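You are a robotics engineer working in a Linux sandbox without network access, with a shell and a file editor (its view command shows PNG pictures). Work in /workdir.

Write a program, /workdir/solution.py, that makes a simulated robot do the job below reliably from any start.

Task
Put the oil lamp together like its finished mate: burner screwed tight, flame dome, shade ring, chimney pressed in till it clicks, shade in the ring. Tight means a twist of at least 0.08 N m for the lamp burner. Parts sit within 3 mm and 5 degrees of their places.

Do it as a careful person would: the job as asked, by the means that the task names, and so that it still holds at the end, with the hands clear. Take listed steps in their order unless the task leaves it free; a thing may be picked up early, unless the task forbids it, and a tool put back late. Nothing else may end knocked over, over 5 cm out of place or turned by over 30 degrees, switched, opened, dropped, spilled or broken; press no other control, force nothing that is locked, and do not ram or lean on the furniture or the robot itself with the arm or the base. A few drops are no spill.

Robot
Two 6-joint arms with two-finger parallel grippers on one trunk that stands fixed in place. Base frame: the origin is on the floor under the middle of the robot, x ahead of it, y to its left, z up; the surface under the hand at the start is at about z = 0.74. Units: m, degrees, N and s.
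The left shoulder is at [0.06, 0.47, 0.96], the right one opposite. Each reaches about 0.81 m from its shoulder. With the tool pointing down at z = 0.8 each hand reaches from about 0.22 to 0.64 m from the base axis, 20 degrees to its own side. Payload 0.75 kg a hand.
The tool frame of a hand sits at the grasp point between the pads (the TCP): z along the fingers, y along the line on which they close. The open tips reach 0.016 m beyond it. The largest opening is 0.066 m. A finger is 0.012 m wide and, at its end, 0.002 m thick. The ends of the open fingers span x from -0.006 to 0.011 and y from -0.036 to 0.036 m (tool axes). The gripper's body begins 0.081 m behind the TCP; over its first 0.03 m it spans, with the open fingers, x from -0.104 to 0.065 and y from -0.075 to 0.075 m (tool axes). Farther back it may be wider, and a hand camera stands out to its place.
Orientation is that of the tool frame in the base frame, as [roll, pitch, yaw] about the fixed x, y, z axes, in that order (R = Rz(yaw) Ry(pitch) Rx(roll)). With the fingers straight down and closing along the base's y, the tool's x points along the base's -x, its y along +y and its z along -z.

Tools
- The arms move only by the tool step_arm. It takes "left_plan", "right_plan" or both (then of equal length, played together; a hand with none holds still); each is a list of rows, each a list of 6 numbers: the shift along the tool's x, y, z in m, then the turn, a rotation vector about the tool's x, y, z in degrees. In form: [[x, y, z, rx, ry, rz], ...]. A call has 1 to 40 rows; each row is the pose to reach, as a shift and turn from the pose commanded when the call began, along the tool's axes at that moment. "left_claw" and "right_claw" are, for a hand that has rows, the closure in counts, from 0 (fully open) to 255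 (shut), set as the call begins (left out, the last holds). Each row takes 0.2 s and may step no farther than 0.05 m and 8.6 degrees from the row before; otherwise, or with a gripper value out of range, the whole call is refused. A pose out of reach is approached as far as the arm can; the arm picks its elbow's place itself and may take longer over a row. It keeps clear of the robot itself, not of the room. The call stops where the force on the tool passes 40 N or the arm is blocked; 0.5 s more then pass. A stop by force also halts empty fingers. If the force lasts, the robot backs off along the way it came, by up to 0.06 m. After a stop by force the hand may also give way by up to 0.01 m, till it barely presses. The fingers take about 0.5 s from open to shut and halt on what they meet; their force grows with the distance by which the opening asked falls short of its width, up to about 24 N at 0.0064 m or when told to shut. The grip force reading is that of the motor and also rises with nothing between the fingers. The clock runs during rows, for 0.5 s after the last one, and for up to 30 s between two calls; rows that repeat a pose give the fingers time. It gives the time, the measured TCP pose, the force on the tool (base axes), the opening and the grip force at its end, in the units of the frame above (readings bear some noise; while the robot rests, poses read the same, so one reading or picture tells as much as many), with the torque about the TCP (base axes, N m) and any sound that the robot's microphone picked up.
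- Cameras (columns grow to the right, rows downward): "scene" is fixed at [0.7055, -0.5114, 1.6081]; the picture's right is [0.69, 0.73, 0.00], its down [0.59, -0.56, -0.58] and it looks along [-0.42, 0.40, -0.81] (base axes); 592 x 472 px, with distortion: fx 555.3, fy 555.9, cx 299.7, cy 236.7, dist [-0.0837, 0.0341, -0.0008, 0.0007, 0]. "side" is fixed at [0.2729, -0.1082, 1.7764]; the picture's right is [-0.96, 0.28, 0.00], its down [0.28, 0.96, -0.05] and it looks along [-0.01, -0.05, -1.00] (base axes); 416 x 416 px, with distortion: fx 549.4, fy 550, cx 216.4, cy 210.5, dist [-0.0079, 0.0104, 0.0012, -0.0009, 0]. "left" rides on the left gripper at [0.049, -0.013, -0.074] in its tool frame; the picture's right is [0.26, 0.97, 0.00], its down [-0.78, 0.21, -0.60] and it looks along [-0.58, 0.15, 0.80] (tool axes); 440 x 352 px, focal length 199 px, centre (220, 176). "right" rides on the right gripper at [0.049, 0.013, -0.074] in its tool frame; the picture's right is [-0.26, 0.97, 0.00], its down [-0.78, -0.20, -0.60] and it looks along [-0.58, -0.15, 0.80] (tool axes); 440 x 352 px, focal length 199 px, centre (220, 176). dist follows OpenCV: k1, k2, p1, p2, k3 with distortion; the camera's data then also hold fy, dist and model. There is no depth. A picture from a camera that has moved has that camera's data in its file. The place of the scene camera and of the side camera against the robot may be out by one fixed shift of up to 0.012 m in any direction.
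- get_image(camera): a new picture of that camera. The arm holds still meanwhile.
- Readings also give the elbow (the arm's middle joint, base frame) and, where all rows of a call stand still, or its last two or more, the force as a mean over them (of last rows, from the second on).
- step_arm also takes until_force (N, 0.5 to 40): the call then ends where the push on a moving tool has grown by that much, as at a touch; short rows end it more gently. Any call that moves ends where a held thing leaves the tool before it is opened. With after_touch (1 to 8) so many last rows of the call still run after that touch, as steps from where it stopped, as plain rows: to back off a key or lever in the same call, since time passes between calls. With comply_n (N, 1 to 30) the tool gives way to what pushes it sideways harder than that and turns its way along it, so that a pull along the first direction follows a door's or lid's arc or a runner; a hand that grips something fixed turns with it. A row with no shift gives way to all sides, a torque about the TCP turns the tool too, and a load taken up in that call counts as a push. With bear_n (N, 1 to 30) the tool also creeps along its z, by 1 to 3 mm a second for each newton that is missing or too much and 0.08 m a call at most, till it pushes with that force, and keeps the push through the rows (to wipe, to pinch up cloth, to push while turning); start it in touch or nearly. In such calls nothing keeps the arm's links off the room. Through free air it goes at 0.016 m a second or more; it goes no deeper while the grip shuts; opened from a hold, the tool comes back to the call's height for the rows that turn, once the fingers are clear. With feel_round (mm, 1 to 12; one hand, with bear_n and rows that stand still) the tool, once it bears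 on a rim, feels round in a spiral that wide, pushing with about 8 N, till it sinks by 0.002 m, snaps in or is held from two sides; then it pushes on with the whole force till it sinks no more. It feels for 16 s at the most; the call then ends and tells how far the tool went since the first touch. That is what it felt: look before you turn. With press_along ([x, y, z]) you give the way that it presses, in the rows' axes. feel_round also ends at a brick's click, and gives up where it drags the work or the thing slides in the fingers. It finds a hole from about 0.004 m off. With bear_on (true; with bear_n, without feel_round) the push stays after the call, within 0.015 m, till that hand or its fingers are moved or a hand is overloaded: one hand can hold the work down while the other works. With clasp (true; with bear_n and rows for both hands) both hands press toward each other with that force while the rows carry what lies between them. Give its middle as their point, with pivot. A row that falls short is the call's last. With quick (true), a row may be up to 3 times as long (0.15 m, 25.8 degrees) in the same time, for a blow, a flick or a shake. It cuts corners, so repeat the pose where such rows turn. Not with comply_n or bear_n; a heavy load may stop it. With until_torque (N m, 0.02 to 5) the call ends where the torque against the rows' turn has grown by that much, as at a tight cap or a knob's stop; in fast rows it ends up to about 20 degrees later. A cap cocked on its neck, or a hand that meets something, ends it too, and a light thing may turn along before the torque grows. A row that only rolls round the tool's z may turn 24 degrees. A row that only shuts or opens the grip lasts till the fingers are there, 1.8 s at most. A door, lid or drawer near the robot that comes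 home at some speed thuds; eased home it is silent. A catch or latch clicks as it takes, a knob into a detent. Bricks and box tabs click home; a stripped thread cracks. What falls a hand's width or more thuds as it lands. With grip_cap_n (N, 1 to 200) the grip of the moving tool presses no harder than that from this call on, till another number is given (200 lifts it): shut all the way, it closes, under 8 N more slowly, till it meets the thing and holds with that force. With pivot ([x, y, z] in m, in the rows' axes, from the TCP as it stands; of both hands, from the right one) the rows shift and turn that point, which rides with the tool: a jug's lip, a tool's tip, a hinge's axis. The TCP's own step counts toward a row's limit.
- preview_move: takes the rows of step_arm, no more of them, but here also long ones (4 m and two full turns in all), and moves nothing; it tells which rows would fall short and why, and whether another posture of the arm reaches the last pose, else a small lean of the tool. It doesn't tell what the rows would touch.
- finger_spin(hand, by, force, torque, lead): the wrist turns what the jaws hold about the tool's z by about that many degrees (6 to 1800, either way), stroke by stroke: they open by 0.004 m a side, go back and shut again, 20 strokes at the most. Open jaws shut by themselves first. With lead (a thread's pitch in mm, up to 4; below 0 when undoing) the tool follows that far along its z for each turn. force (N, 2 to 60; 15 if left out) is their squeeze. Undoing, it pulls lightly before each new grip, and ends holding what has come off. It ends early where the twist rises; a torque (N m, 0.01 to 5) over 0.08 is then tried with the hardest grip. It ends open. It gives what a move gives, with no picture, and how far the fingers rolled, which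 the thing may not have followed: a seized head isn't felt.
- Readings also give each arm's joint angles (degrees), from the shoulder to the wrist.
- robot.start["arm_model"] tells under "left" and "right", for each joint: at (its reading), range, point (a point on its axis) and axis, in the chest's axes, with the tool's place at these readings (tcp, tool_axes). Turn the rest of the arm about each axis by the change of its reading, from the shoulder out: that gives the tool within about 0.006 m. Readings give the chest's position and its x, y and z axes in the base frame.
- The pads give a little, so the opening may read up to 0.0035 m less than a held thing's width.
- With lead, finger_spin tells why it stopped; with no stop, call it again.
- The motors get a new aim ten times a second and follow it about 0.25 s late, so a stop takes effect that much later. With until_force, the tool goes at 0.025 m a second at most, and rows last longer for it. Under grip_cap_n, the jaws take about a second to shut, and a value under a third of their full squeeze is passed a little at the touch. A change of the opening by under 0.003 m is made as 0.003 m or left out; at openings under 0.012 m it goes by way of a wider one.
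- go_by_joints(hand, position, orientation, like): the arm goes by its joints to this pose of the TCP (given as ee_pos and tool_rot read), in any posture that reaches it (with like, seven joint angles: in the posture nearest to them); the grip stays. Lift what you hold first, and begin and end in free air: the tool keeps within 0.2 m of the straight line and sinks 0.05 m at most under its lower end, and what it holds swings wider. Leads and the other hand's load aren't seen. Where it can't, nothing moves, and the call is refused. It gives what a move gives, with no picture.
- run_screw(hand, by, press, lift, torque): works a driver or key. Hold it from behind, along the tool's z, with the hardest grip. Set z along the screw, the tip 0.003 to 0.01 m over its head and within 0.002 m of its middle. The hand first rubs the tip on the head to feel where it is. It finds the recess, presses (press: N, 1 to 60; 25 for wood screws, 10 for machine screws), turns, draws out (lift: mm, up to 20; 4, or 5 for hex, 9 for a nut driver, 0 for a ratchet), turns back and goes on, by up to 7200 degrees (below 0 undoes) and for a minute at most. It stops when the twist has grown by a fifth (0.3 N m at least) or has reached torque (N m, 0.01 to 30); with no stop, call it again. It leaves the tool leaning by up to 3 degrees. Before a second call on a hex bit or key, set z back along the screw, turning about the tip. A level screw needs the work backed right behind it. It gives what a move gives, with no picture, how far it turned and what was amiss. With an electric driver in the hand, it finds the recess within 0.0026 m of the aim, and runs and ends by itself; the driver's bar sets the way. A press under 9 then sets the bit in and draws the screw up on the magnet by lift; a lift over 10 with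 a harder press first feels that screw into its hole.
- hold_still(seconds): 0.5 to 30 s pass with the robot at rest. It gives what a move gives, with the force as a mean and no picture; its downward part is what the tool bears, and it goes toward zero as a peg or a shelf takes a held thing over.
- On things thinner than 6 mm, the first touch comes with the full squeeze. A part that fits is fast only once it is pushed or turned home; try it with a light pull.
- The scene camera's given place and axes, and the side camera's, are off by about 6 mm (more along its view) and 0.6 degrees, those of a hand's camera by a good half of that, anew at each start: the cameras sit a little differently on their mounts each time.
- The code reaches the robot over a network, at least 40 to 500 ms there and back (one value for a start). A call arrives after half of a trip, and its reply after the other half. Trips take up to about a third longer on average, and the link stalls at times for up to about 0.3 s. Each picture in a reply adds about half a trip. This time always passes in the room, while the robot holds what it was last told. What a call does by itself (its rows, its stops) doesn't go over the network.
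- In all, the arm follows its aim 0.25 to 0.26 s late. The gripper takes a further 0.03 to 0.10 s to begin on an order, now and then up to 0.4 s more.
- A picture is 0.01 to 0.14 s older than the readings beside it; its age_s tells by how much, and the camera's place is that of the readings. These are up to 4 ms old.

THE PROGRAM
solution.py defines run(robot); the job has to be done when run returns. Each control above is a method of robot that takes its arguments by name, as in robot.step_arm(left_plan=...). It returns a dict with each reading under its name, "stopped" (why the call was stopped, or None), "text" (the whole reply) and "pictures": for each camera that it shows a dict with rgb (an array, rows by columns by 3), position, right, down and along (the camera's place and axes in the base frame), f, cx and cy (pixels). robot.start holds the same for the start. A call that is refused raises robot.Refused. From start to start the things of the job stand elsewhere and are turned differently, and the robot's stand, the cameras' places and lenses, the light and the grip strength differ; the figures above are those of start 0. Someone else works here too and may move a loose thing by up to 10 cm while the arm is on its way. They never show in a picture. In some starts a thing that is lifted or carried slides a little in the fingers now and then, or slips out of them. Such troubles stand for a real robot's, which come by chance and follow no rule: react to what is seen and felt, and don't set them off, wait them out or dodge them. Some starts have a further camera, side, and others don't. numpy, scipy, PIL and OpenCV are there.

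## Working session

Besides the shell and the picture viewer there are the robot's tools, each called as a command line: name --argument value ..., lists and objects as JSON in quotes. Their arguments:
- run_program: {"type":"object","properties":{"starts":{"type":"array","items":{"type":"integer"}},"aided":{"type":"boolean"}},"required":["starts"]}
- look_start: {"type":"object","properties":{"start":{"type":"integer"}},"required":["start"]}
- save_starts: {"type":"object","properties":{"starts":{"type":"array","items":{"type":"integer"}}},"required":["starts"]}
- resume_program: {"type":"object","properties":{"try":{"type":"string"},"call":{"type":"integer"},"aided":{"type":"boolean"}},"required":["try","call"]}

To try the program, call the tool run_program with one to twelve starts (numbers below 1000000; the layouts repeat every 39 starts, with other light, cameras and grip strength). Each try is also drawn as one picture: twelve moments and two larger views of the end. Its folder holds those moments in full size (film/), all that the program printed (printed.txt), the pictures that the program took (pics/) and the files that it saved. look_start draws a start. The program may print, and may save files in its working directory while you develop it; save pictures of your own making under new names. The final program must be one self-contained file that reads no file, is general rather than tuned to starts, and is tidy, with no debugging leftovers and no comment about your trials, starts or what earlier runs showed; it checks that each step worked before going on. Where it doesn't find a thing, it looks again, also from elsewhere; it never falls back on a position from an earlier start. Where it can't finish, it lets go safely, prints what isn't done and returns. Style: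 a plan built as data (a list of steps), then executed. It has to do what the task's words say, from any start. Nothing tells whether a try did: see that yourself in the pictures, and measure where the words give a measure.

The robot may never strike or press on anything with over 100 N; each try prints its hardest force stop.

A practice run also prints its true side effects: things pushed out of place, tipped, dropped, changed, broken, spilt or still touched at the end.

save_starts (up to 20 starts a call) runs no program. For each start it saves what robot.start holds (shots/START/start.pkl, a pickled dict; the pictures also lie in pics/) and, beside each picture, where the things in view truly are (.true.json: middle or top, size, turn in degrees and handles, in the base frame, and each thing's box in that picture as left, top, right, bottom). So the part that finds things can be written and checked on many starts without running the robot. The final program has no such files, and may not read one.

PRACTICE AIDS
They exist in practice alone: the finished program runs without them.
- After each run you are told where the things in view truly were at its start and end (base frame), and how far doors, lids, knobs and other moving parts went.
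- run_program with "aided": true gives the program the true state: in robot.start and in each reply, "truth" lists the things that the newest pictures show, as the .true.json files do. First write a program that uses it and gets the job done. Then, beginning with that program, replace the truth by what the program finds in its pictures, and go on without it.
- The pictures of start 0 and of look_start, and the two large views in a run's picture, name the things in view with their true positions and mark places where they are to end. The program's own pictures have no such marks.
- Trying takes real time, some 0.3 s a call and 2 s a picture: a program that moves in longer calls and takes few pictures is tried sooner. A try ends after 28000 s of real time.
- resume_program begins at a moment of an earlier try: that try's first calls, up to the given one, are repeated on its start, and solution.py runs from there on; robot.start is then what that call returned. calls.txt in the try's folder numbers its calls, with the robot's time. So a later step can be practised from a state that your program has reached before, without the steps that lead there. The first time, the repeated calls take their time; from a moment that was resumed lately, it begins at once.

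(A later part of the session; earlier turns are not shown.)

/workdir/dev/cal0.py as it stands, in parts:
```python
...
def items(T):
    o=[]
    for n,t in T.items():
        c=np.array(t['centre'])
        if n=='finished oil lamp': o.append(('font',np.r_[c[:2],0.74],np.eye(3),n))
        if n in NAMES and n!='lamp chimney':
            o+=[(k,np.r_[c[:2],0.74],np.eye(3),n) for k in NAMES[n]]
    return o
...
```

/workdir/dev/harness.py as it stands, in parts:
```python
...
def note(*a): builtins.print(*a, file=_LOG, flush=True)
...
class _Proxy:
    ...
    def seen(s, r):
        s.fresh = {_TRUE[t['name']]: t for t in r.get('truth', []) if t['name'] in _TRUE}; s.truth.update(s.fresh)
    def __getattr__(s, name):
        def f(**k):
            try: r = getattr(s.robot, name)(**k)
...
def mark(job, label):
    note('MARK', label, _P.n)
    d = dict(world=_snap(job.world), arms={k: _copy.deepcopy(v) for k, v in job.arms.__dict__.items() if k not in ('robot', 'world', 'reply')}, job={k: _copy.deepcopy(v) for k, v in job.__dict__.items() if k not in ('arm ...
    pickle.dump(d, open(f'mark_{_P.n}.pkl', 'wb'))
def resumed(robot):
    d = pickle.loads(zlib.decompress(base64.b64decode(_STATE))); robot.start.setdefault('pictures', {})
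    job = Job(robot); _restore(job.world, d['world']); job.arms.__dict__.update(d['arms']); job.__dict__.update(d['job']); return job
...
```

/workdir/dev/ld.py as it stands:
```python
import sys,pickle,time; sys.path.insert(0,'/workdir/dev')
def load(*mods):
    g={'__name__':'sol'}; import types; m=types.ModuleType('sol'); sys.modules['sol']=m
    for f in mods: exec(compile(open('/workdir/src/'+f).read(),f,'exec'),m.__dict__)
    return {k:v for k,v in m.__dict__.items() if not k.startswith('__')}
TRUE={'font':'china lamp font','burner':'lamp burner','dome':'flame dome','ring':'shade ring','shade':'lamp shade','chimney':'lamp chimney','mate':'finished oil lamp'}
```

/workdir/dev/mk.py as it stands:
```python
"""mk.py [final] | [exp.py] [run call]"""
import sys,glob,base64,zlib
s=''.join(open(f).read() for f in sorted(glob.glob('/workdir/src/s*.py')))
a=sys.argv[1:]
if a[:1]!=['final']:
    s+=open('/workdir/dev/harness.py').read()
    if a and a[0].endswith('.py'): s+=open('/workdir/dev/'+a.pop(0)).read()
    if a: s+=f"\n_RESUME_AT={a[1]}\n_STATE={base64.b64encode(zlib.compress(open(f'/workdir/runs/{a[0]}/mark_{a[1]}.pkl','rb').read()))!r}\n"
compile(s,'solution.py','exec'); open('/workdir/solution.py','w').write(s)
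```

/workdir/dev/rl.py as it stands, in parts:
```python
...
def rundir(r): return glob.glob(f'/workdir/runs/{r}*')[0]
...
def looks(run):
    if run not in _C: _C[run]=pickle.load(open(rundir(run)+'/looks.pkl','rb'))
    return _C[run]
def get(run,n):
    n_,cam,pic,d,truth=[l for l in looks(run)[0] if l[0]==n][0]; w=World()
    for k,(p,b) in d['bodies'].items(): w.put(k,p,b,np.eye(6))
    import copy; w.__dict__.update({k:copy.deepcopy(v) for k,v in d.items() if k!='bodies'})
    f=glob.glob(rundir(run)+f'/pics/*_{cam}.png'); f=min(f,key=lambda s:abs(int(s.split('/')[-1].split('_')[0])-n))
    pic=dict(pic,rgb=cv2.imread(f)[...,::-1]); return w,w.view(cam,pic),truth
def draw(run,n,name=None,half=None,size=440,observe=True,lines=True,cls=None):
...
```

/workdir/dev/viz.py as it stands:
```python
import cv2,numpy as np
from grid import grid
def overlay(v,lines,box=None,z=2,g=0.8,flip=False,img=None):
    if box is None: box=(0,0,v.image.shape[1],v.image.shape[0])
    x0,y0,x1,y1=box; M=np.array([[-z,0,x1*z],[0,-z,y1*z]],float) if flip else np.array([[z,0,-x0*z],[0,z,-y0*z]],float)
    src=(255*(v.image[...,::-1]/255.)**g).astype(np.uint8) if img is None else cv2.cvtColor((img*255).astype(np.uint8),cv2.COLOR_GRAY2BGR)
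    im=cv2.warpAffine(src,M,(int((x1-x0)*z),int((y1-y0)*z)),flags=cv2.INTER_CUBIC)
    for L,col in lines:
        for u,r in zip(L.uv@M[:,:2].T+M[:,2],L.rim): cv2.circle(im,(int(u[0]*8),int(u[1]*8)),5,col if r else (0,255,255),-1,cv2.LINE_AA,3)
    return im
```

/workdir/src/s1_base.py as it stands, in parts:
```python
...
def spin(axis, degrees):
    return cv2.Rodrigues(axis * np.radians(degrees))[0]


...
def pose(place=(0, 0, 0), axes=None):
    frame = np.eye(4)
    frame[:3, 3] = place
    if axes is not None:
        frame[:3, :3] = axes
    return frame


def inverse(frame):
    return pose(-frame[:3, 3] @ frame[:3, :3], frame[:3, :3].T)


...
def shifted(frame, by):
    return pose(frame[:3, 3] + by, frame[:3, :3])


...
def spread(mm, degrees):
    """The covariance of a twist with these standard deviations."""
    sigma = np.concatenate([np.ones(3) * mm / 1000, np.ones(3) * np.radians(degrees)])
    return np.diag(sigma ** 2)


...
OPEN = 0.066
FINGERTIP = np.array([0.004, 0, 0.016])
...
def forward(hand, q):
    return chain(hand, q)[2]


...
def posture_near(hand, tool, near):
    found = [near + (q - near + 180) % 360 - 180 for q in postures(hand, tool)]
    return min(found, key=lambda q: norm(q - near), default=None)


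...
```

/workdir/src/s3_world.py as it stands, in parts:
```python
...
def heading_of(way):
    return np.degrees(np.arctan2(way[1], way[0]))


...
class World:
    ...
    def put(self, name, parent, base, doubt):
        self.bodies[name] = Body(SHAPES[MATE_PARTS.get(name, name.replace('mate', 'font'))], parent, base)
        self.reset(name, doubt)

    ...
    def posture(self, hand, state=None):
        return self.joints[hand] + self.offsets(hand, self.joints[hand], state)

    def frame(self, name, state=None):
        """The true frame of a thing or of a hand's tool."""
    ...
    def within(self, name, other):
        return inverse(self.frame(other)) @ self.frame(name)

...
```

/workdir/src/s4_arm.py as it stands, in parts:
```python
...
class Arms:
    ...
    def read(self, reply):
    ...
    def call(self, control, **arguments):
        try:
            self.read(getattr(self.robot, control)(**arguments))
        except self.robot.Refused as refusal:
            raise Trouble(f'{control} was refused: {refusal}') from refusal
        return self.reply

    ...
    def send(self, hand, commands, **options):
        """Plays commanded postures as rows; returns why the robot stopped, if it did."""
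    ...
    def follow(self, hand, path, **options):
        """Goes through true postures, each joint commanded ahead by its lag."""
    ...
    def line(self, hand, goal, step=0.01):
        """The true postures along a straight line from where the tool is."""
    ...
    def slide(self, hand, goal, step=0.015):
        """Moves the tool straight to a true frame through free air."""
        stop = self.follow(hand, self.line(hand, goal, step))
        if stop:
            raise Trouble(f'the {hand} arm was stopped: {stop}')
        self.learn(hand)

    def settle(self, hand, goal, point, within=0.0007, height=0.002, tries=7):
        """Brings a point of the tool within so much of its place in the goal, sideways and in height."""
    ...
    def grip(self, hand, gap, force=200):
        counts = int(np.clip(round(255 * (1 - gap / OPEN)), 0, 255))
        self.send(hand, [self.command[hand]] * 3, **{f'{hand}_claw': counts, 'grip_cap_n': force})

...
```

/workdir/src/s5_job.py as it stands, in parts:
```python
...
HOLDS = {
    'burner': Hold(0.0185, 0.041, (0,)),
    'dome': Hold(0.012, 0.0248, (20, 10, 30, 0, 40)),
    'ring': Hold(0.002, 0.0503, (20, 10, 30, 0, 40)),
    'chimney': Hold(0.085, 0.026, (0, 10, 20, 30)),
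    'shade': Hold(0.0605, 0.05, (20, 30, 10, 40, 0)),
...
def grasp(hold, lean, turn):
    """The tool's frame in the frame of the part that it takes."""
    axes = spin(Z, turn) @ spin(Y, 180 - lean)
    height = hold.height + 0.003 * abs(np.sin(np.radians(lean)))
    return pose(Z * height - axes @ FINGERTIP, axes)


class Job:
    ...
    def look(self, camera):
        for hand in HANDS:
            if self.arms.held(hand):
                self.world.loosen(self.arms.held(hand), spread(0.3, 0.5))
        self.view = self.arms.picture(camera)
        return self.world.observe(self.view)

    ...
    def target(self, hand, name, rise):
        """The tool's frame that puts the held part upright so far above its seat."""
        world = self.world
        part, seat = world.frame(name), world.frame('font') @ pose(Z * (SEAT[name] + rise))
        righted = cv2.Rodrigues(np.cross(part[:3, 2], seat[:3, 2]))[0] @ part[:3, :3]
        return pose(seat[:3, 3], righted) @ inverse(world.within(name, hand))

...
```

View /workdir/out/g.png

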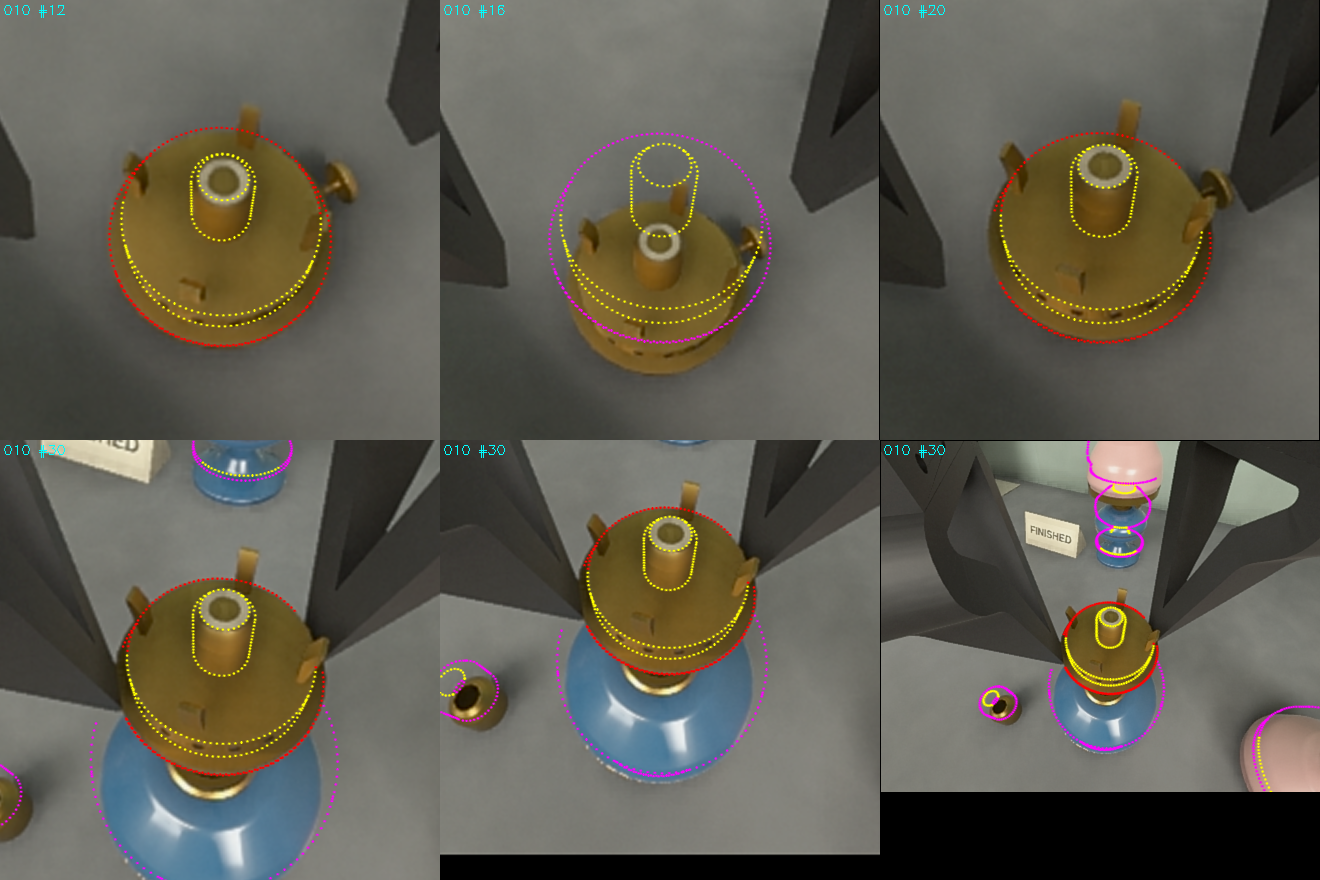

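```bash
cd /workdir; ls runs/010_start0/pics | grep png | tr '\n' ' '; tail -n +1 runs/010_start0/calls.txt | head -22 | tr '\n' ';'
```

```text
000_left.png 000_right.png 000_scene.png 000_side.png 001_left.png 003_right.png 006_scene.png 007_side.png 010_right.png 014_right.png 019_right.png 021_right.png 024_right.png 026_right.png 036_right.png 037_scene.png 1 0.1 s get_image;2 3.5 s go_by_joints;3 3.7 s get_image;4 5.5 s go_by_joints;5 5.8 s get_image;6 6.1 s get_image;7 17.9 s step_arm;8 18.1 s get_image;9 19.8 s step_arm;10 21.0 s step_arm;11 21.9 s step_arm;12 22.1 s get_image;13 23.5 s step_arm;14 24.6 s step_arm;15 25.6 s step_arm;16 25.8 s get_image;17 27.5 s step_arm;18 27.8 s get_image;19 29.3 s step_arm;20 29.6 s get_image;21 33.4 s step_arm;22 33.6 s get_image;
```

```bash
cd /workdir/dev; python3 - <<'E'
s=open('rl.py').read()
a=s.index("    f=glob.glob(rundir(run)+f'/pics"); b=s.index("    pic=dict(pic")
s=s[:a]+"""    ns=[c[0] for c in looks(run)[1] if c[1]=='get_image']; fs=sorted(glob.glob(rundir(run)+'/pics/*.png'),key=lambda s:int(s.split('/')[-1].split('_')[0])); f=fs[len(fs)-len(ns)+ns.index(n)]; assert cam in f.split('/')[-1]
"""+s[b:]
open('rl.py','w').write(s)
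E
python3 rl.py 010 16:burner 18:burner 22:font 30:burner:50 30:font 30
```

```text
(no output)
```

View /workdir/out/g.png

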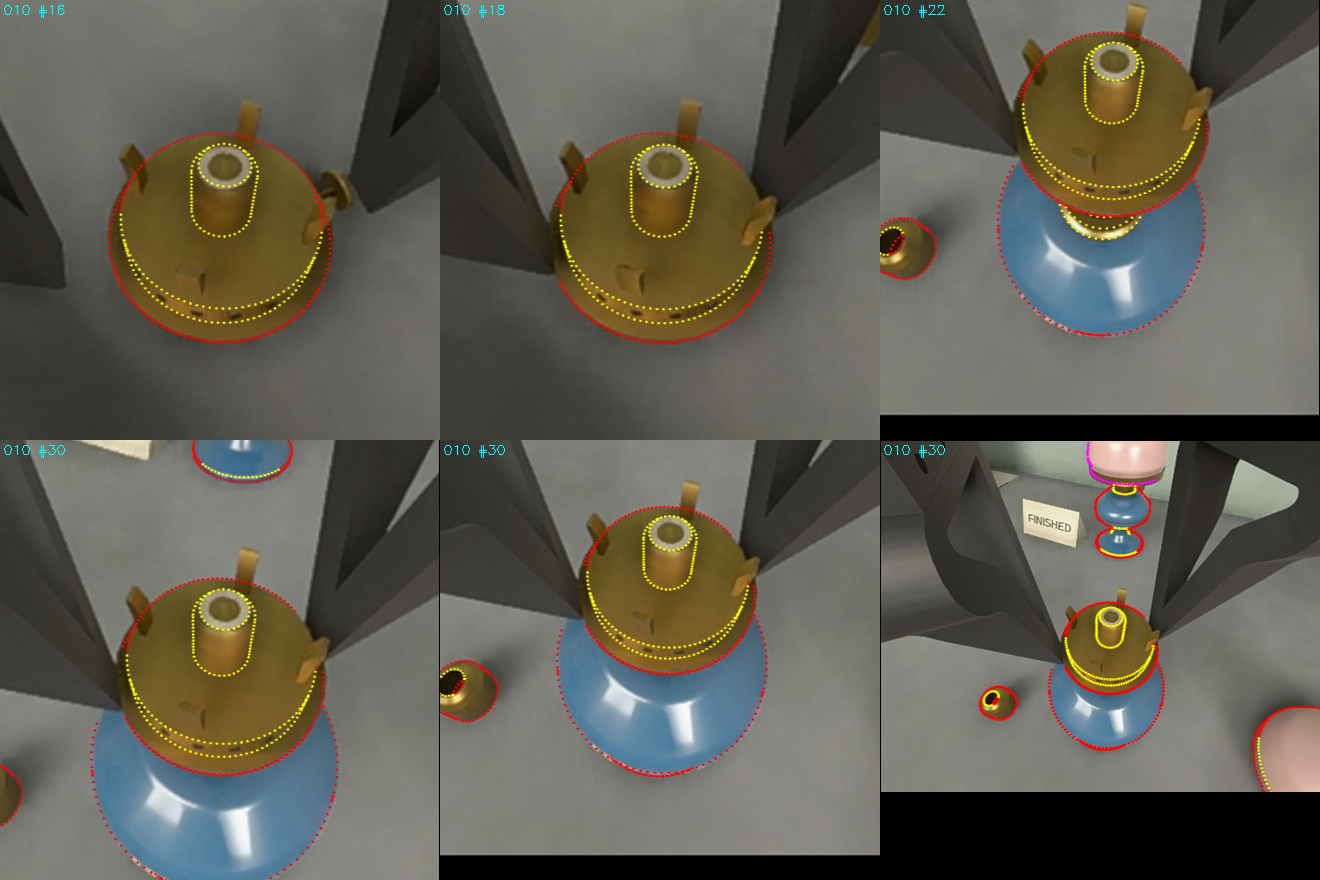

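```bash
cd /workdir; python3 - <<'E'
s=open('dev/harness.py').read()
s=s.replace("s.truth.update(s.fresh)","""s.truth.update(s.fresh)
        if 'burner' in s.fresh:
            t = s.fresh['burner']; t['centre'] = np.array(t['centre']) - spin(Z, t['yaw']) @ [0.005, 0, 0]""")
s+='''
def truth(job, *names, cam='scene'):
    _P.get_image(camera=cam); note('  truth', *[f"{n} {(np.array(_P.fresh[n]['centre']) * 1e3).round(1)} yaw {_P.fresh[n]['yaw']} tilt {_P.fresh[n]['tilt']} {({k: v for k, v in _P.fresh[n].items() if k not in ('name', 'centre', 'size', 'yaw', 'tilt', 'foot_top_z', 'box')}) or ''};" for n in names if n in _P.fresh])
'''
open('dev/harness.py','w').write(s)
E
cat > dev/e2.py <<'E'
def experiment(robot):
    job=resumed(robot); a,w=job.arms,job.world; h='right'
    def rep(): note('  est',w.within('burner','font')[:3,3]*1e3,'lag',w.joints[h]-a.command[h]); truth(job,'burner','font')
    for rise in (0.007,0.003,-0.002):
        a.follow(h,a.line(h,job.target(h,'burner',rise),0.003)); rep()
    mark(job,'down')
    for k in range(5):
        c=forward(h,a.command[h]); P=pose([0.0036,0,0]); qs=[a.command[h]]
        for t in range(6,31,6): qs.append(posture_near(h,c@P@pose(axes=spin(Z,t))@inverse(P),qs[-1]))
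        a.send(h,qs[1:]); rep()
    note(a.reply['text'])
    r=a.call('finger_spin',hand=h,by=360,force=20,torque=0.1,lead=2); note(r['text'][:600]); rep()
    r=a.call('finger_spin',hand=h,by=720,force=20,torque=0.1,lead=2); note(r['text'][:600]); rep()
    job.look(h)
E
python3 dev/mk.py e2.py 010_start0 30
```

```text
(no output)
```

resume_program --try "010_start0" --call 30 --aided true

```text
start 0: the program ran to its end; ended at 159 s after 21 calls; force stops 0; side effects: nl burner is still touched; picture: runs/011_start0/film.png
truly, at the start (base frame, m): china lamp font middle [0.447, -0.204, 0.788], turned -74.0 degrees; flame dome middle [0.402, -0.116, 0.753], turned 82.0 degrees; shade ring middle [0.505, -0.012, 0.744], turned -53.0 degrees; lamp shade middle [0.465, -0.384, 0.774], turned -4.0 degrees; lamp burner middle [0.283, -0.115, 0.76], turned -24.0 degrees; lamp chimney middle [0.278, -0.407, 0.76], turned 40.0 degrees; cracked idler wheel middle [0.398, 0.245, 0.745], turned -90.0 degrees; new idler wheel middle [0.308, 0.25, 0.745], turned -90.0 degrees; green scrap tray middle [0.513, 0.225, 0.751], turned -90.0 degrees; finished oil lamp middle [0.698, -0.12, 0.851], turned -120.0 degrees; tent card middle [0.678, 0.0, 0.765], turned -90.0 degrees
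truly, at the end (base frame, m): china lamp font middle [0.429, -0.224, 0.788], turned 131.0 degrees; flame dome middle [0.402, -0.116, 0.753], turned 82.0 degrees; shade ring middle [0.505, -0.012, 0.744], turned -53.0 degrees; lamp shade middle [0.465, -0.384, 0.774], turned -4.0 degrees; lamp burner middle [0.431, -0.228, 0.851], turned -70.0 degrees; lamp chimney middle [0.278, -0.407, 0.76], turned 40.0 degrees; finished oil lamp middle [0.698, -0.12, 0.851], turned -120.0 degrees; portable record player middle [0.428, 0.44, 0.796], turned -90.0 degrees; tent card middle [0.678, 0.0, 0.765], turned -90.0 degrees; turntable platter middle [0.368, 0.668, 0.76], turned -90.0 degrees; new idler wheel middle [0.308, 0.25, 0.745], turned -90.0 degrees; cracked idler wheel middle [0.398, 0.245, 0.745], turned -90.0 degrees
```

```bash
cd /workdir; cut -c1-330 $(ls -d runs/* | tail -1)/log.txt
```

```text
#31 42.4s step r n=2  [ 449.5 -203.1  869.8] gap 46.0 F [0.9, -0.5, 3.3] [-0.14, 0.21, 0.01] 
  est [ 0.05 -0.17 95.49] lag [-0.16  0.25  0.2  -0.21  0.06 -0.05]
  truth burner [ 446.1 -203.9  856. ] yaw -39.0 tilt 0 ; font [ 447. -204.  788.] yaw -74.0 tilt 0 ;
#33 43.6s step r n=1  [ 449.6 -203.6  867.1] gap 46.0 F [0.3, -1.3, 7.7] [-0.14, 0.31, -0.02] 
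  est [ 0.77 -0.2  93.01] lag [-0.24  0.07  0.19 -0.2   0.24  0.22]
  truth burner [ 446.1 -204.9  854. ] yaw -39.0 tilt 0 ; font [ 446. -204.  788.] yaw -75.0 tilt 0 ;
#35 45.2s step r n=2  [ 449.9 -203.5  865.9] gap 46.0 F [0.1, -0.8, 14.9] [-0.2, 0.31, 0.02] 
  est [ 0.55  0.37 91.91] lag [-0.25 -0.32  0.05 -0.19  0.52  0.2 ]
  truth burner [ 446.1 -204.9  854. ] yaw -39.0 tilt 0 ; font [ 446. -205.  788.] yaw -75.0 tilt 0 ;
MARK down 36
#37 47.3s step r n=5  [ 450.9 -205.1  865.5] gap 46.0 F [1.1, -1.3, 13.1] [-0.22, 0.33, 0.04] 
  est [ 0.36  0.39 91.52] lag [-0.24 -0.28  0.08 -0.2   0.44 -0.68]
  truth burner [ 446.1 -204.4  854. ] yaw -68.0 tilt 0 ; font [ 446. -204.  788.] yaw -75.0 tilt 0 ;
#39 49.4s step r n=5  [ 450.9 -206.8  864.9] gap 46.0 F [0.8, -0.9, 13.7] [-0.07, 0.22, 0.09] 
  est [-0.12  0.28 90.53] lag [-0.19 -0.11 -0.   -0.22  0.45 -0.62]
  truth burner [ 446.7 -204.   853. ] yaw -98.0 tilt 0 ; font [ 446. -204.  788.] yaw -75.0 tilt 0 ;
#41 51.5s step r n=5  [ 449.7 -208.7  864.4] gap 46.0 F [3.0, 1.8, 13.3] [-0.19, 0.3, 0.06] 
  est [ 0.19 -0.33 89.93] lag [-0.2   0.   -0.07 -0.22  0.67 -0.49]
  truth burner [ 446.1 -204.1  853. ] yaw -128.0 tilt 0 ; font [ 446. -204.  788.] yaw -75.0 tilt 0 ;
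#43 53.8s step r n=5  [ 448.1 -209.2  863.6] gap 46.0 F [2.5, 0.5, 12.3] [-0.12, 0.21, 0.09] 
  est [ 0.21 -0.11 89.23] lag [-0.28  0.22 -0.3  -0.1   0.86 -0.94]
  truth burner [ 446.6 -204.1  853. ] yaw -158.0 tilt 0 ; font [ 446. -204.  788.] yaw -75.0 tilt 0 ;
#45 55.9s step r n=5  [ 446.3 -208.9  863.5] gap 46.0 F [-1.0, -1.2, 11.6] [0.07, -0.16, 0.08] 
  est [-0.62 -0.05 88.99] lag [-0.25  0.18 -0.18  0.03  0.61 -0.82]
  truth burner [ 447.  -203.7  853. ] yaw 172.0 tilt 0 ; font [ 446. -204.  788.] yaw -75.0 tilt 0 ;
time: 55.9
left_ee_pos: [0.2198, 0.47, 1.0211]
left_tool_rot: [-179.9, 4.2, -179.7]
left_wrist_force: [0.2, 0.1, 0.3]
left_ft_torque: [0.0, 0.0, 0.02]
left_finger_gap: 0.066
left_finger_force: 0.0
left_joint angles: [-0.2, -41.6, 0.0, 132.3, 0.1, 85.2, 0.1]
left_elbow: [-0.0949, 0.4701, 1.2241]
right_ee_pos: [0.4463, -0.2089, 0.8635]
right_tool_rot: [-179.5, 1.1, 72.9]
right_wrist_force: [-1.0, -1.2, 11.6]
right_ft_torque: [0.07, -0.16, 0.08]
right_finger_gap: 0.046
right_finger_force: 23.7
right_joint angles: [34.2, 29.5, 0.0, 86.0, -0.2, 65.7, 141.3]
right_elbow: [0.2251, -0.358, 1.1921]
right joints allow a turn about the tool's z of: [30.0, -310.0]
chest position: [-0.0002, -0.0001, 0.9601]
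chest axes: [[1.0, 0.0, 0.0003], [0.0, 1.0, 0.0], [-0.0003, 0.0, 1.0]]
#47 108.0s fing r n=0 {'by': 360, 'force': 20, 'torque': 0.1, 'lead': 2} [ 435.7 -217.8  867.2] gap 65.8 F [5.9, 3.7, 0.6] [-0.16, 0.17, 0.0] 
time: 108.0
left_ee_pos: [0.2197, 0.4701, 1.0213]
left_tool_rot: [-179.9, 4.3, -179.7]
left_wrist_force: [0.8, 0.6, -0.2]
left_mean force: [0.19, 0.01, 0.07]
left_ft_torque: [0.02, 0.02, 0.03]
left_finger_gap: 0.066
left_finger_force: 0.0
left_joint angles: [-0.2, -41.7, 0.0, 132.3, 0.1, 85.2, 0.0]
left_elbow: [-0.095, 0.469, 1.224]
right_ee_pos: [0.4357, -0.2178, 0.8672]
right_tool_rot: [-178.5, 1.5, 73.4]
right_wrist_force: [5.9, 3.7, 0.6]
right_mean force: [5.57, 3.7, 0.79]
right_ft_torque: [-0.16, 0.17, 0.0]
right_finger_gap: 0.0658
right_finger_force: 0.1
right_joint angles: [33.7, 27.4, 
  est [  6.73 -12.44  92.8 ] lag [-0.7  -1.93  2.67  0.55  0.84 -1.93]
  truth burner [ 436.  -209.9  852. ] yaw -179.0 tilt 0 ; font [ 436. -210.  788.] yaw -154.0 tilt 0 ;
#49 158.0s fing r n=0 {'by': 720, 'force': 20, 'torque': 0.1, 'lead': 2} [ 431.8 -220.9  858. ] gap 46.3 F [-2.3, -0.4, 0.9] [-0.1, 0.12, 0.05] the arm has no room for the strokes
time: 158.0
left_ee_pos: [0.2197, 0.4702, 1.0213]
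left_tool_rot: [-179.9, 4.3, -179.7]
left_wrist_force: [-0.1, 0.4, -0.1]
left_ft_torque: [-0.02, 0.01, -0.01]
left_finger_gap: 0.066
left_finger_force: 0.1
left_joint angles: [-0.2, -41.7, 0.0, 132.3, 0.1, 85.2, 0.0]
left_elbow: [-0.095, 0.469, 1.224]
right_ee_pos: [0.4318, -0.2209, 0.858]
right_tool_rot: [-177.9, 2.1, 66.0]
right_wrist_force: [-2.3, -0.4, 0.9]
right_ft_torque: [-0.1, 0.12, 0.05]
right_finger_gap: 0.0463
right_finger_force: 18.3
right_joint angles: [33.5, 27.7, 0.0, 90.2, 0.8, 64.9, 147.1]
right_elbow: [0.2199, -0.3642, 1.198]

  est [  9.08 -16.92  83.77] lag [-0.92 -1.57  4.    1.05 -0.16  4.99]
  truth burner [ 429.2 -223.3  851. ] yaw -69.0 tilt 0 ; font [ 429. -224.  788.] yaw 131.0 tilt 0 ;
#51 look right fo!:0.00/0.6/-1 bu!:0.26/0.8/-1 do:0.88/0.6/1 ch:0.78/1.0/2 | err do[ 1.9 -2.2  0.5] ch[ 2.8 -2.   0. ]
real 121 cpu 1
```

```bash
cd /workdir; cat > dev/e2.py <<'E'
def experiment(robot):
    job=resumed(robot); a,w=job.arms,job.world; h='right'
    def rep(): note('  est',w.within('burner','font')[:3,3]*1e3,'lag',w.joints[h]-a.command[h]); truth(job,'burner','font')
    def twist(deg,P,**k):
        c=forward(h,a.command[h]); qs=[a.command[h]]
        for t in np.linspace(0,deg,int(abs(deg)/6)+1)[1:]: qs.append(posture_near(h,c@P@pose(axes=spin(Z,t))@inverse(P),qs[-1]))
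        return a.send(h,qs[1:],**k)
    P=pose([0.0036,0,0])
    twist(160,P); rep()
    for stroke in range(2):
        local=w.within('burner',h); held=w.within('burner','font'); a.grip(h,OPEN); w.put('burner','font',pose(Z*0.092),spread([.5,.5,2],.5))
        a.slide(h,shifted(w.frame(h),Z*0.02)); job.look(h)
        q=w.posture(h); q[5]=-155; a.follow(h,list(np.linspace(w.posture(h),q,40))); job.look(h)
        turn=heading_of(w.within(h,'burner')[:3,1])-90; g=grasp(HOLDS['burner'],0,turn)
        a.settle(h,w.frame('burner')@g,FINGERTIP,0.001,0.0012); job.look(h)
        a.settle(h,w.frame('burner')@g,FINGERTIP,0.0008,0.0012)
        a.grip(h,0); rep(); mark(job,'regrip')
        P=pose([w.within('burner',h)[0,3],0,0])
        a.follow(h,a.line(h,shifted(w.frame(h),-Z*0.008),0.004))
        for k in range(10):
            twist(30,P); rep()
E
python3 dev/mk.py e2.py 011_start0 36
```

```text
(no output)
```

resume_program --try "011_start0" --call 36 --aided true

```text
start 0: the program ran to its end; ended at 149 s after 81 calls; force stops 0; side effects: nl burner is still touched; picture: runs/012_start0/film.png
truly, at the start (base frame, m): china lamp font middle [0.447, -0.204, 0.788], turned -74.0 degrees; flame dome middle [0.402, -0.116, 0.753], turned 82.0 degrees; shade ring middle [0.505, -0.012, 0.744], turned -53.0 degrees; lamp shade middle [0.465, -0.384, 0.774], turned -4.0 degrees; lamp burner middle [0.283, -0.115, 0.76], turned -24.0 degrees; lamp chimney middle [0.278, -0.407, 0.76], turned 40.0 degrees; cracked idler wheel middle [0.398, 0.245, 0.745], turned -90.0 degrees; new idler wheel middle [0.308, 0.25, 0.745], turned -90.0 degrees; green scrap tray middle [0.513, 0.225, 0.751], turned -90.0 degrees; finished oil lamp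 middle [0.698, -0.12, 0.851], turned -120.0 degrees; tent card middle [0.678, 0.0, 0.765], turned -90.0 degrees
truly, at the end (base frame, m): china lamp font middle [0.446, -0.202, 0.788], turned -74.0 degrees; flame dome middle [0.402, -0.116, 0.753], turned 82.0 degrees; shade ring middle [0.505, -0.012, 0.744], turned -53.0 degrees; lamp shade middle [0.465, -0.384, 0.774], turned -4.0 degrees; lamp burner middle [0.447, -0.207, 0.85], turned -78.0 degrees; lamp chimney middle [0.278, -0.407, 0.76], turned 40.0 degrees; finished oil lamp middle [0.698, -0.12, 0.851], turned -120.0 degrees; portable record player middle [0.428, 0.44, 0.796], turned -90.0 degrees; tent card middle [0.678, 0.0, 0.765], turned -90.0 degrees; turntable platter middle [0.368, 0.668, 0.76], turned -90.0 degrees; new idler wheel middle [0.308, 0.25, 0.745], turned -90.0 degrees; cracked idler wheel middle [0.398, 0.245, 0.745], turned -90.0 degrees
```

```bash
cd /workdir; cat > dev/last.sh <<'E'
#!/bin/bash
cut -c1-${1:-250} $(ls -d /workdir/runs/* | tail -1)/log.txt
E
chmod +x dev/last.sh; dev/last.sh | awk '/^  est/{printf " |%s", $0; next} /^  truth/{printf " |%s", $0; next} {printf "\n%s", $0}' | sed 's/  */ /g; s/step r//; s/truth //; s/est \[[^]]*\]//' | cut -c1-260
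```

```text
#37 51.5s  n=26 [ 445.2 -209. 863.1] gap 46.0 F [1.2, 0.4, 12.2] [-0.05, 0.07, 0.03] |  lag [-0.22 0.16 -0.18 -0.06 0.69 -0.63] | burner [ 446.8 -204.5 853. ] yaw 162.0 tilt 0 ; font [ 446. -204. 788.] yaw -75.0 tilt 0 ;
#39 54.4s  n=3 {'right_claw': 0, 'grip_cap_n': 200} [ 446.4 -210.7 863.4] gap 65.8 F [-3.4, -3.9, -1.6] [0.16, -0.19, -0.06] 
#40 55.5s  n=2 [ 446.2 -209.1 883.2] gap 66.0 F [2.7, 0.9, -5.6] [0.12, -0.25, 0.07] 
#41 look right fo:0.85/0.8/3 bu:0.79/1.0/1 sh:0.96/0.2/2 do:0.86/1.0/12 ch:0.83/1.0/1 | err fo[ 2.2 -2.2 0. ] do[ 2.3 -1.8 0.5] sh[ 1.9 -1.3 0.5] bu[ 2.2 -2.6 -0.2]t0.3/0 ch[ 2.5 -1.2 0. ]
#42 64.8s  n=40 [ 447. -209.9 887.8] gap 66.0 F [3.3, 1.9, -4.5] [0.1, -0.02, -0.04] 
#43 65.8s  n=1 [ 447.1 -210. 888. ] gap 66.0 F [3.2, 1.8, -3.7] [0.11, -0.06, -0.06] 
#44 look right sh:0.88/0.4/1 fo:0.91/0.8/5 ri:0.81/0.4/2 bu:0.75/1.0/4 do:0.97/0.9/0 | err fo[ 2.1 -2.2 0. ] do[ 2.3 -2.1 0.5] ri[ 2.1 -1.6 0.5] sh[ 2.3 -1.8 0.5] bu[ 2. -2.4 -0.1]t0.6/0
#45 67.5s  n=2 [ 442.1 -202.3 866.5] gap 66.0 F [-0.1, -0.2, 4.1] [-0.21, 0.16, 0.03] 
#46 68.4s  n=1 [ 441. -205.2 865.1] gap 66.0 F [-2.2, -2.1, 2.5] [0.21, -0.16, -0.02] 
#47 69.4s  n=1 [ 441. -205.4 865.1] gap 66.0 F [0.9, -0.4, -4.5] [-0.07, 0.04, 0.01] 
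#48 70.3s  n=1 [ 441.2 -205.3 865.4] gap 66.0 F [3.5, 2.8, -4.6] [-0.05, 0.06, -0.01] 
#49 71.3s  n=1 [ 442.7 -203.9 867.4] gap 66.0 F [11.0, 8.5, -2.9] [-0.18, 0.16, -0.01] 
 settle True [0.61 0.64 0.05] [-0.39 -0.72 0.24] q [ 35. 29. 87. -1. 65. -154.]
#50 look right sh:0.92/0.3/1 fo:0.92/0.7/6 bu:0.75/1.0/2 ri:0.83/0.3/1 do:1.00/0.7/1 | err fo[ 2.2 -2.1 0. ] do[ 2.6 -2.2 0.5] ri[ 2.5 -1.7 0.5] sh[ 2.8 -2. 0.5] bu[ 2.1 -2.4 -0.1]t0.8/0
#51 72.8s  n=1 [ 441.4 -204.6 868.5] gap 66.0 F [-7.0, -5.1, 0.1] [0.02, -0.15, 0.03] 
#52 73.8s  n=1 [ 443.1 -202.9 867.3] gap 66.0 F [0.2, 1.2, 2.6] [-0.23, 0.12, 0.05] 
#53 74.8s  n=1 [ 442.2 -205.4 867.2] gap 66.0 F [-8.5, -6.2, -0.2] [0.19, -0.16, 0.0] 
 settle True [ 0.09 -0.59 -0.15] [-0.22 0.07 0.16] q [ 34. 29. 86. 0. 66. -155.]
#54 76.3s  n=3 {'right_claw': 255, 'grip_cap_n': 200} [ 442.2 -205. 867.3] gap 46.0 F [-7.1, -4.3, -0.2] [-0.03, -0.13, 0.06] |  lag [ 0.1 0.35 0.66 0.12 -0.17 -0.11] | burner [ 445.6 -203. 853. ] yaw 156.0 tilt 0 ; font [ 446. -203. 788.] yaw -74.0 tilt 0 ;
MARK regrip 55
#56 78.0s  n=3 [ 442.8 -205.1 865.5] gap 46.0 F [-3.5, -1.5, 15.4] [-0.03, 0.02, 0.04] 
#57 80.0s  n=5 [ 443.2 -203.2 864.9] gap 46.0 F [-4.3, -1.0, 14.1] [-0.17, 0.17, 0.07] |  lag [ 0.08 -0.4 -0.08 0.02 0.41 -0.31] | burner [ 445.9 -203. 853. ] yaw 126.0 tilt 0 ; font [ 446. -203. 788.] yaw -74.0 tilt 0 ;
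#59 82.2s  n=5 [ 444.3 -201.6 864.5] gap 46.0 F [-5.4, -3.5, 10.8] [-0.23, 0.15, 0.02] |  lag [ 0. -0.44 0.02 0.14 0.24 -0.46] | burner [ 445.5 -203. 853. ] yaw 96.0 tilt 0 ; font [ 446. -203. 788.] yaw -74.0 tilt 0 ;
#61 84.2s  n=5 [ 446.1 -200.9 864.4] gap 46.0 F [-2.3, -1.0, 11.4] [-0.16, 0.21, 0.05] |  lag [ 0. -0.38 -0.08 0.15 0.41 -0.51] | burner [ 446. -202.6 853. ] yaw 66.0 tilt 0 ; font [ 446. -203. 788.] yaw -74.0 tilt 0 ;
#63 86.4s  n=5 [ 447.7 -201. 864.2] gap 46.0 F [-5.9, -4.1, 10.8] [-0.01, -0.04, 0.03] |  lag [ 0.09 -0.33 -0.04 -0.06 0.39 -0.38] | burner [ 446. -202.9 852. ] yaw 36.0 tilt 0 ; font [ 446. -203. 788.] yaw -74.0 tilt 0 ;
#65 88.5s  n=5 [ 449.4 -202.2 864.1] gap 46.0 F [-5.1, -4.1, 11.0] [-0.1, 0.2, 0.06] |  lag [ 0.08 -0.42 0.08 0.03 0.26 -0.4 ] | burner [ 446. -202.5 852. ] yaw 6.0 tilt 0 ; font [ 446. -203. 788.] yaw -74.0 tilt 0 ;
#67 90.6s  n=5 [ 450.3 -203.5 863.8] gap 46.0 F [-7.2, -5.9, 12.0] [0.1, -0.15, 0.04] |  lag [ 0.07 -0.28 -0.05 0.1 0.35 -0.43] | burner [ 445.4 -203. 852. ] yaw -24.0 tilt 0 ; font [ 446. -203. 788.] yaw -74.0 tilt 0 ;
#69 92.8s  n=5 [ 450.1 -205.6 863.4] gap 46.0 F [-1.6, -1.3, 12.9] [0.1, -0.16, 0.08] |  lag [ 0.13 -0.08 -0.3 0.01 0.68 -0.75] | burner [ 446. -203. 852.] yaw -53.0 tilt 0 ; font [ 446. -203. 788.] yaw -74.0 tilt 0 ;
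#71 94.8s  n=5 [ 449. -207. 862.7] gap 46.0 F [2.8, 2.7, 13.1] [-0.25, 0.26, 0.06] |  lag [ 0.06 -0.2 0. 0.18 0.23 -0.74] | burner [ 445.4 -203. 852. ] yaw -83.0 tilt 0 ; font [ 446. -203. 788.] yaw -74.0 tilt 0 ;
#73 96.9s  n=5 [ 447.7 -207.6 862.7] gap 46.0 F [-1.2, -1.6, 12.3] [0.11, -0.21, 0.11] |  lag [ 0.1 0.12 -0.5 0.11 0.71 -0.7 ] | burner [ 446. -202.4 852. ] yaw -113.0 tilt 0 ; font [ 446. -203. 788.] yaw -74.0 tilt 0 ;
#75 99.0s  n=5 [ 445.4 -207.5 862.2] gap 46.0 F [3.5, 2.0, 12.5] [0.12, 0.21, 0.03] |  lag [ 0.15 0.1 -0.36 0.02 0.57 -0.17] | burner [ 446. -203.1 852. ] yaw -144.0 tilt 0 ; font [ 446. -203. 788.] yaw -74.0 tilt 0 ;
#77 101.8s  n=3 {'right_claw': 0, 'grip_cap_n': 200} [ 445. -207.5 862.4] gap 66.0 F [4.7, 3.1, 1.0] [-0.18, 0.2, 0.05] 
#78 102.9s  n=2 [ 446.7 -206.2 883. ] gap 66.0 F [1.6, 1.8, -5.9] [0.12, -0.24, -0.01] 
#79 look right fo:0.88/0.8/1 bu:0.81/1.0/3 sh:0.99/0.4/0 do:0.88/1.0/1 ch:0.72/1.0/1 | err fo[ 2.2 -2.1 0. ] do[ 2.7 -2.3 0.5] sh[ 2.8 -2. 0.5] bu[ 2. -2.1 -0.3]t0.4/0 ch[ 3. -2.1 0. ]
#80 112.1s  n=40 [ 446.7 -207.7 887.9] gap 66.0 F [2.4, 1.2, -3.0] [0.14, -0.08, -0.04] 
#81 look right sh:0.91/0.4/1 fo:0.89/0.8/2 ri:0.81/0.4/1 bu:0.83/1.0/3 do:1.00/0.9/0 | err fo[ 2.1 -2.1 0. ] do[ 2.6 -2.3 0.5] ri[ 2.5 -1.9 0.5] sh[ 2.8 -2.2 0.5] bu[ 1.8 -1.9 -0.2]t0.5/0
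#82 113.7s  n=2 [ 440.4 -205.5 865.9] gap 66.0 F [1.4, 0.3, 3.6] [-0.18, 0.18, 0.05] 
#83 114.7s  n=1 [ 441.6 -205.2 864.7] gap 66.0 F [-3.2, -1.7, 2.5] [-0.02, 0.2, -0.02] 
#84 115.6s  n=1 [ 441.6 -205.5 863.4] gap 66.0 F [-3.9, -3.6, 2.3] [-0.05, 0.2, -0.03] 
#85 116.6s  n=1 [ 442.9 -204.5 869.6] gap 66.0 F [7.7, 5.2, -4.2] [0.0, -0.13, 0.02] 
#86 117.5s  n=1 [ 441.9 -205.3 865.5] gap 66.0 F [-7.4, -4.2, 1.3] [0.17, -0.22, -0.02] 
 settle True [-0.35 -0.14 -1.11] [ 0.09 -0.35 0.07] q [ 35. 29. 87. 0. 65. -154.]
#87 look right sh:0.93/0.3/0 fo:0.93/0.7/5 bu:0.78/1.0/2 ri:0.88/0.3/1 do:0.97/0.8/0 | err fo[ 2.1 -2.1 0. ] do[ 2.8 -2.4 0.5] ri[ 2.6 -1.9 0.5] sh[ 3. -2.3 0.5] bu[ 1.9 -1.8 -0.3]t0.8/0
#88 118.9s  n=1 [ 441.4 -205.4 863.3] gap 66.0 F [-6.3, -5.2, 1.8] [0.06, -0.05, 0.0] 
#89 119.9s  n=1 [ 443.3 -204.3 869. ] gap 66.0 F [10.8, 6.6, -3.4] [-0.08, 0.01, 0.03] 
#90 120.8s  n=1 [ 440.6 -205.8 865.1] gap 66.0 F [-8.5, -6.5, 0.0] [0.09, -0.27, 0.02] 
#91 121.8s  n=1 [ 443.8 -204.5 864.3] gap 66.0 F [-5.9, -4.3, 2.1] [-0.2, 0.19, 0.05] 
#92 122.7s  n=1 [ 442.6 -203.9 867. ] gap 66.0 F [2.4, 1.7, -6.1] [0.08, -0.27, 0.04] 
#93 123.6s  n=1 [ 443.1 -205.5 868.8] gap 66.0 F [2.4, 2.0, -5.0] [0.21, -0.18, -0.02] 
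#94 124.6s  n=1 [ 441.4 -205.1 865.2] gap 66.0 F [-5.8, -3.0, 2.0] [-0.08, -0.01, 0.05] 
 settle False [-1.05 0.02 -1.5 ] [ 0.21 0.69 -0.14] q [ 34. 29. 86. 1. 66. -155.]
#95 126.2s  n=3 {'right_claw': 255, 'grip_cap_n': 200} [ 441.5 -204.8 865. ] gap 46.3 F [-1.8, -0.8, 4.4] [-0.23, 0.02, 0.0] |  lag [-0.08 0.33 0.54 0.1 -0.1 -0.21] | burner [ 446. -203. 852.] yaw -143.0 tilt 0 ; font [ 446. -203. 788.] yaw -74.0 tilt 0 ;
MARK regrip 96
#97 127.8s  n=3 [ 442.6 -204.8 862.7] gap 46.3 F [1.7, 0.7, 12.7] [-0.22, 0.19, -0.03] 
#98 129.7s  n=5 [ 442.8 -202.6 862.3] gap 46.3 F [-7.4, -4.6, 11.6] [-0.07, -0.03, 0.03] |  lag [-0.12 -0.46 0.13 -0.06 0.27 -0.43] | burner [ 445.9 -202.1 852. ] yaw -170.0 tilt 0 ; font [ 446. -203. 788.] yaw -74.0 tilt 0 ;
#100 131.9s  n=5 [ 444.4 -201.4 861.9] gap 46.3 F [-7.9, -5.5, 11.8] [-0.07, 0.0, 0.05] |  lag [-0.18 -0.47 0.24 -0. 0.17 -0.54] | burner [ 445.7 -202.6 851. ] yaw 161.0 tilt 0 ; font [ 446. -203. 788.] yaw -74.0 tilt 0 ;
#102 134.0s  n=5 [ 446.3 -200.3 861.5] gap 46.3 F [-10.1, -7.6, 12.7] [0.14, -0.17, -0.03] |  lag [-0.18 -0.4 0.19 -0.04 0.32 -0.28] | burner [ 445.3 -202.8 851. ] yaw 131.0 tilt 0 ; font [ 446. -203. 788.] yaw -74.0 tilt 0 ;
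#104 136.1s  n=5 [ 448. -200.4 861. ] gap 46.0 F [-8.4, -5.4, 11.6] [0.07, -0.18, 0.01] |  lag [-0.12 -0.34 0.18 -0.02 0.48 -0.52] | burner [ 446. -202.9 851. ] yaw 101.0 tilt 0 ; font [ 446. -202. 788.] yaw -74.0 tilt 0 ;
#106 138.2s  n=5 [ 449.6 -201.5 860.6] gap 46.0 F [-0.6, 0.1, 14.0] [-0.3, 0.25, 0.06] |  lag [-0.05 -0.31 0.2 -0.02 0.46 -0.4 ] | burner [ 445.5 -202.8 851. ] yaw 72.0 tilt 0 ; font [ 446. -202. 788.] yaw -74.0 tilt 0 ;
#108 140.3s  n=5 [ 450.9 -203. 860.5] gap 46.0 F [-2.5, -1.9, 14.6] [-0.24, 0.24, 0.05] |  lag [-0.02 -0.15 -0.04 -0.03 0.61 -0.83] | burner [ 446.3 -202.3 851. ] yaw 42.0 tilt 0 ; font [ 446. -202. 788.] yaw -74.0 tilt 0 ;
#110 142.4s  n=5 [ 450.7 -205.2 859.8] gap 46.0 F [2.4, 1.4, 13.9] [-0.23, 0.27, 0.1] |  lag [-0.01 -0.05 -0.12 0.08 0.64 -0.79] | burner [ 446.1 -202.1 851. ] yaw 13.0 tilt 0 ; font [ 446. -202. 788.] yaw -74.0 tilt 0 ;
#112 144.4s  n=5 [ 449.4 -207. 859.5] gap 46.0 F [3.5, 1.8, 13.4] [-0.1, 0.45, 0.01] |  lag [ 0. -0.09 0.09 0.14 0.3 -0.38] | burner [ 446.2 -202.5 851. ] yaw -18.0 tilt 0 ; font [ 446. -202. 788.] yaw -74.0 tilt 0 ;
#114 146.5s  n=5 [ 447.4 -207.8 859.3] gap 46.0 F [3.5, 1.5, 13.3] [-0.2, 0.22, 0.08] |  lag [-0.03 -0.01 -0.07 0.18 0.36 -0.67] | burner [ 445.6 -202.3 851. ] yaw -47.0 tilt 0 ; font [ 446. -202. 788.] yaw -74.0 tilt 0 ;
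#116 148.6s  n=5 [ 445.4 -207.5 859. ] gap 46.0 F [-4.3, -3.6, 11.0] [0.34, -0.02, -0.02] |  lag [-0.01 0.08 -0.14 0.08 0.36 -0.33] | burner [ 446. -202.1 850. ] yaw -78.0 tilt 0 ; font [ 446. -202. 788.] yaw -74.0 tilt 0 ;
real 126 cpu 2
```

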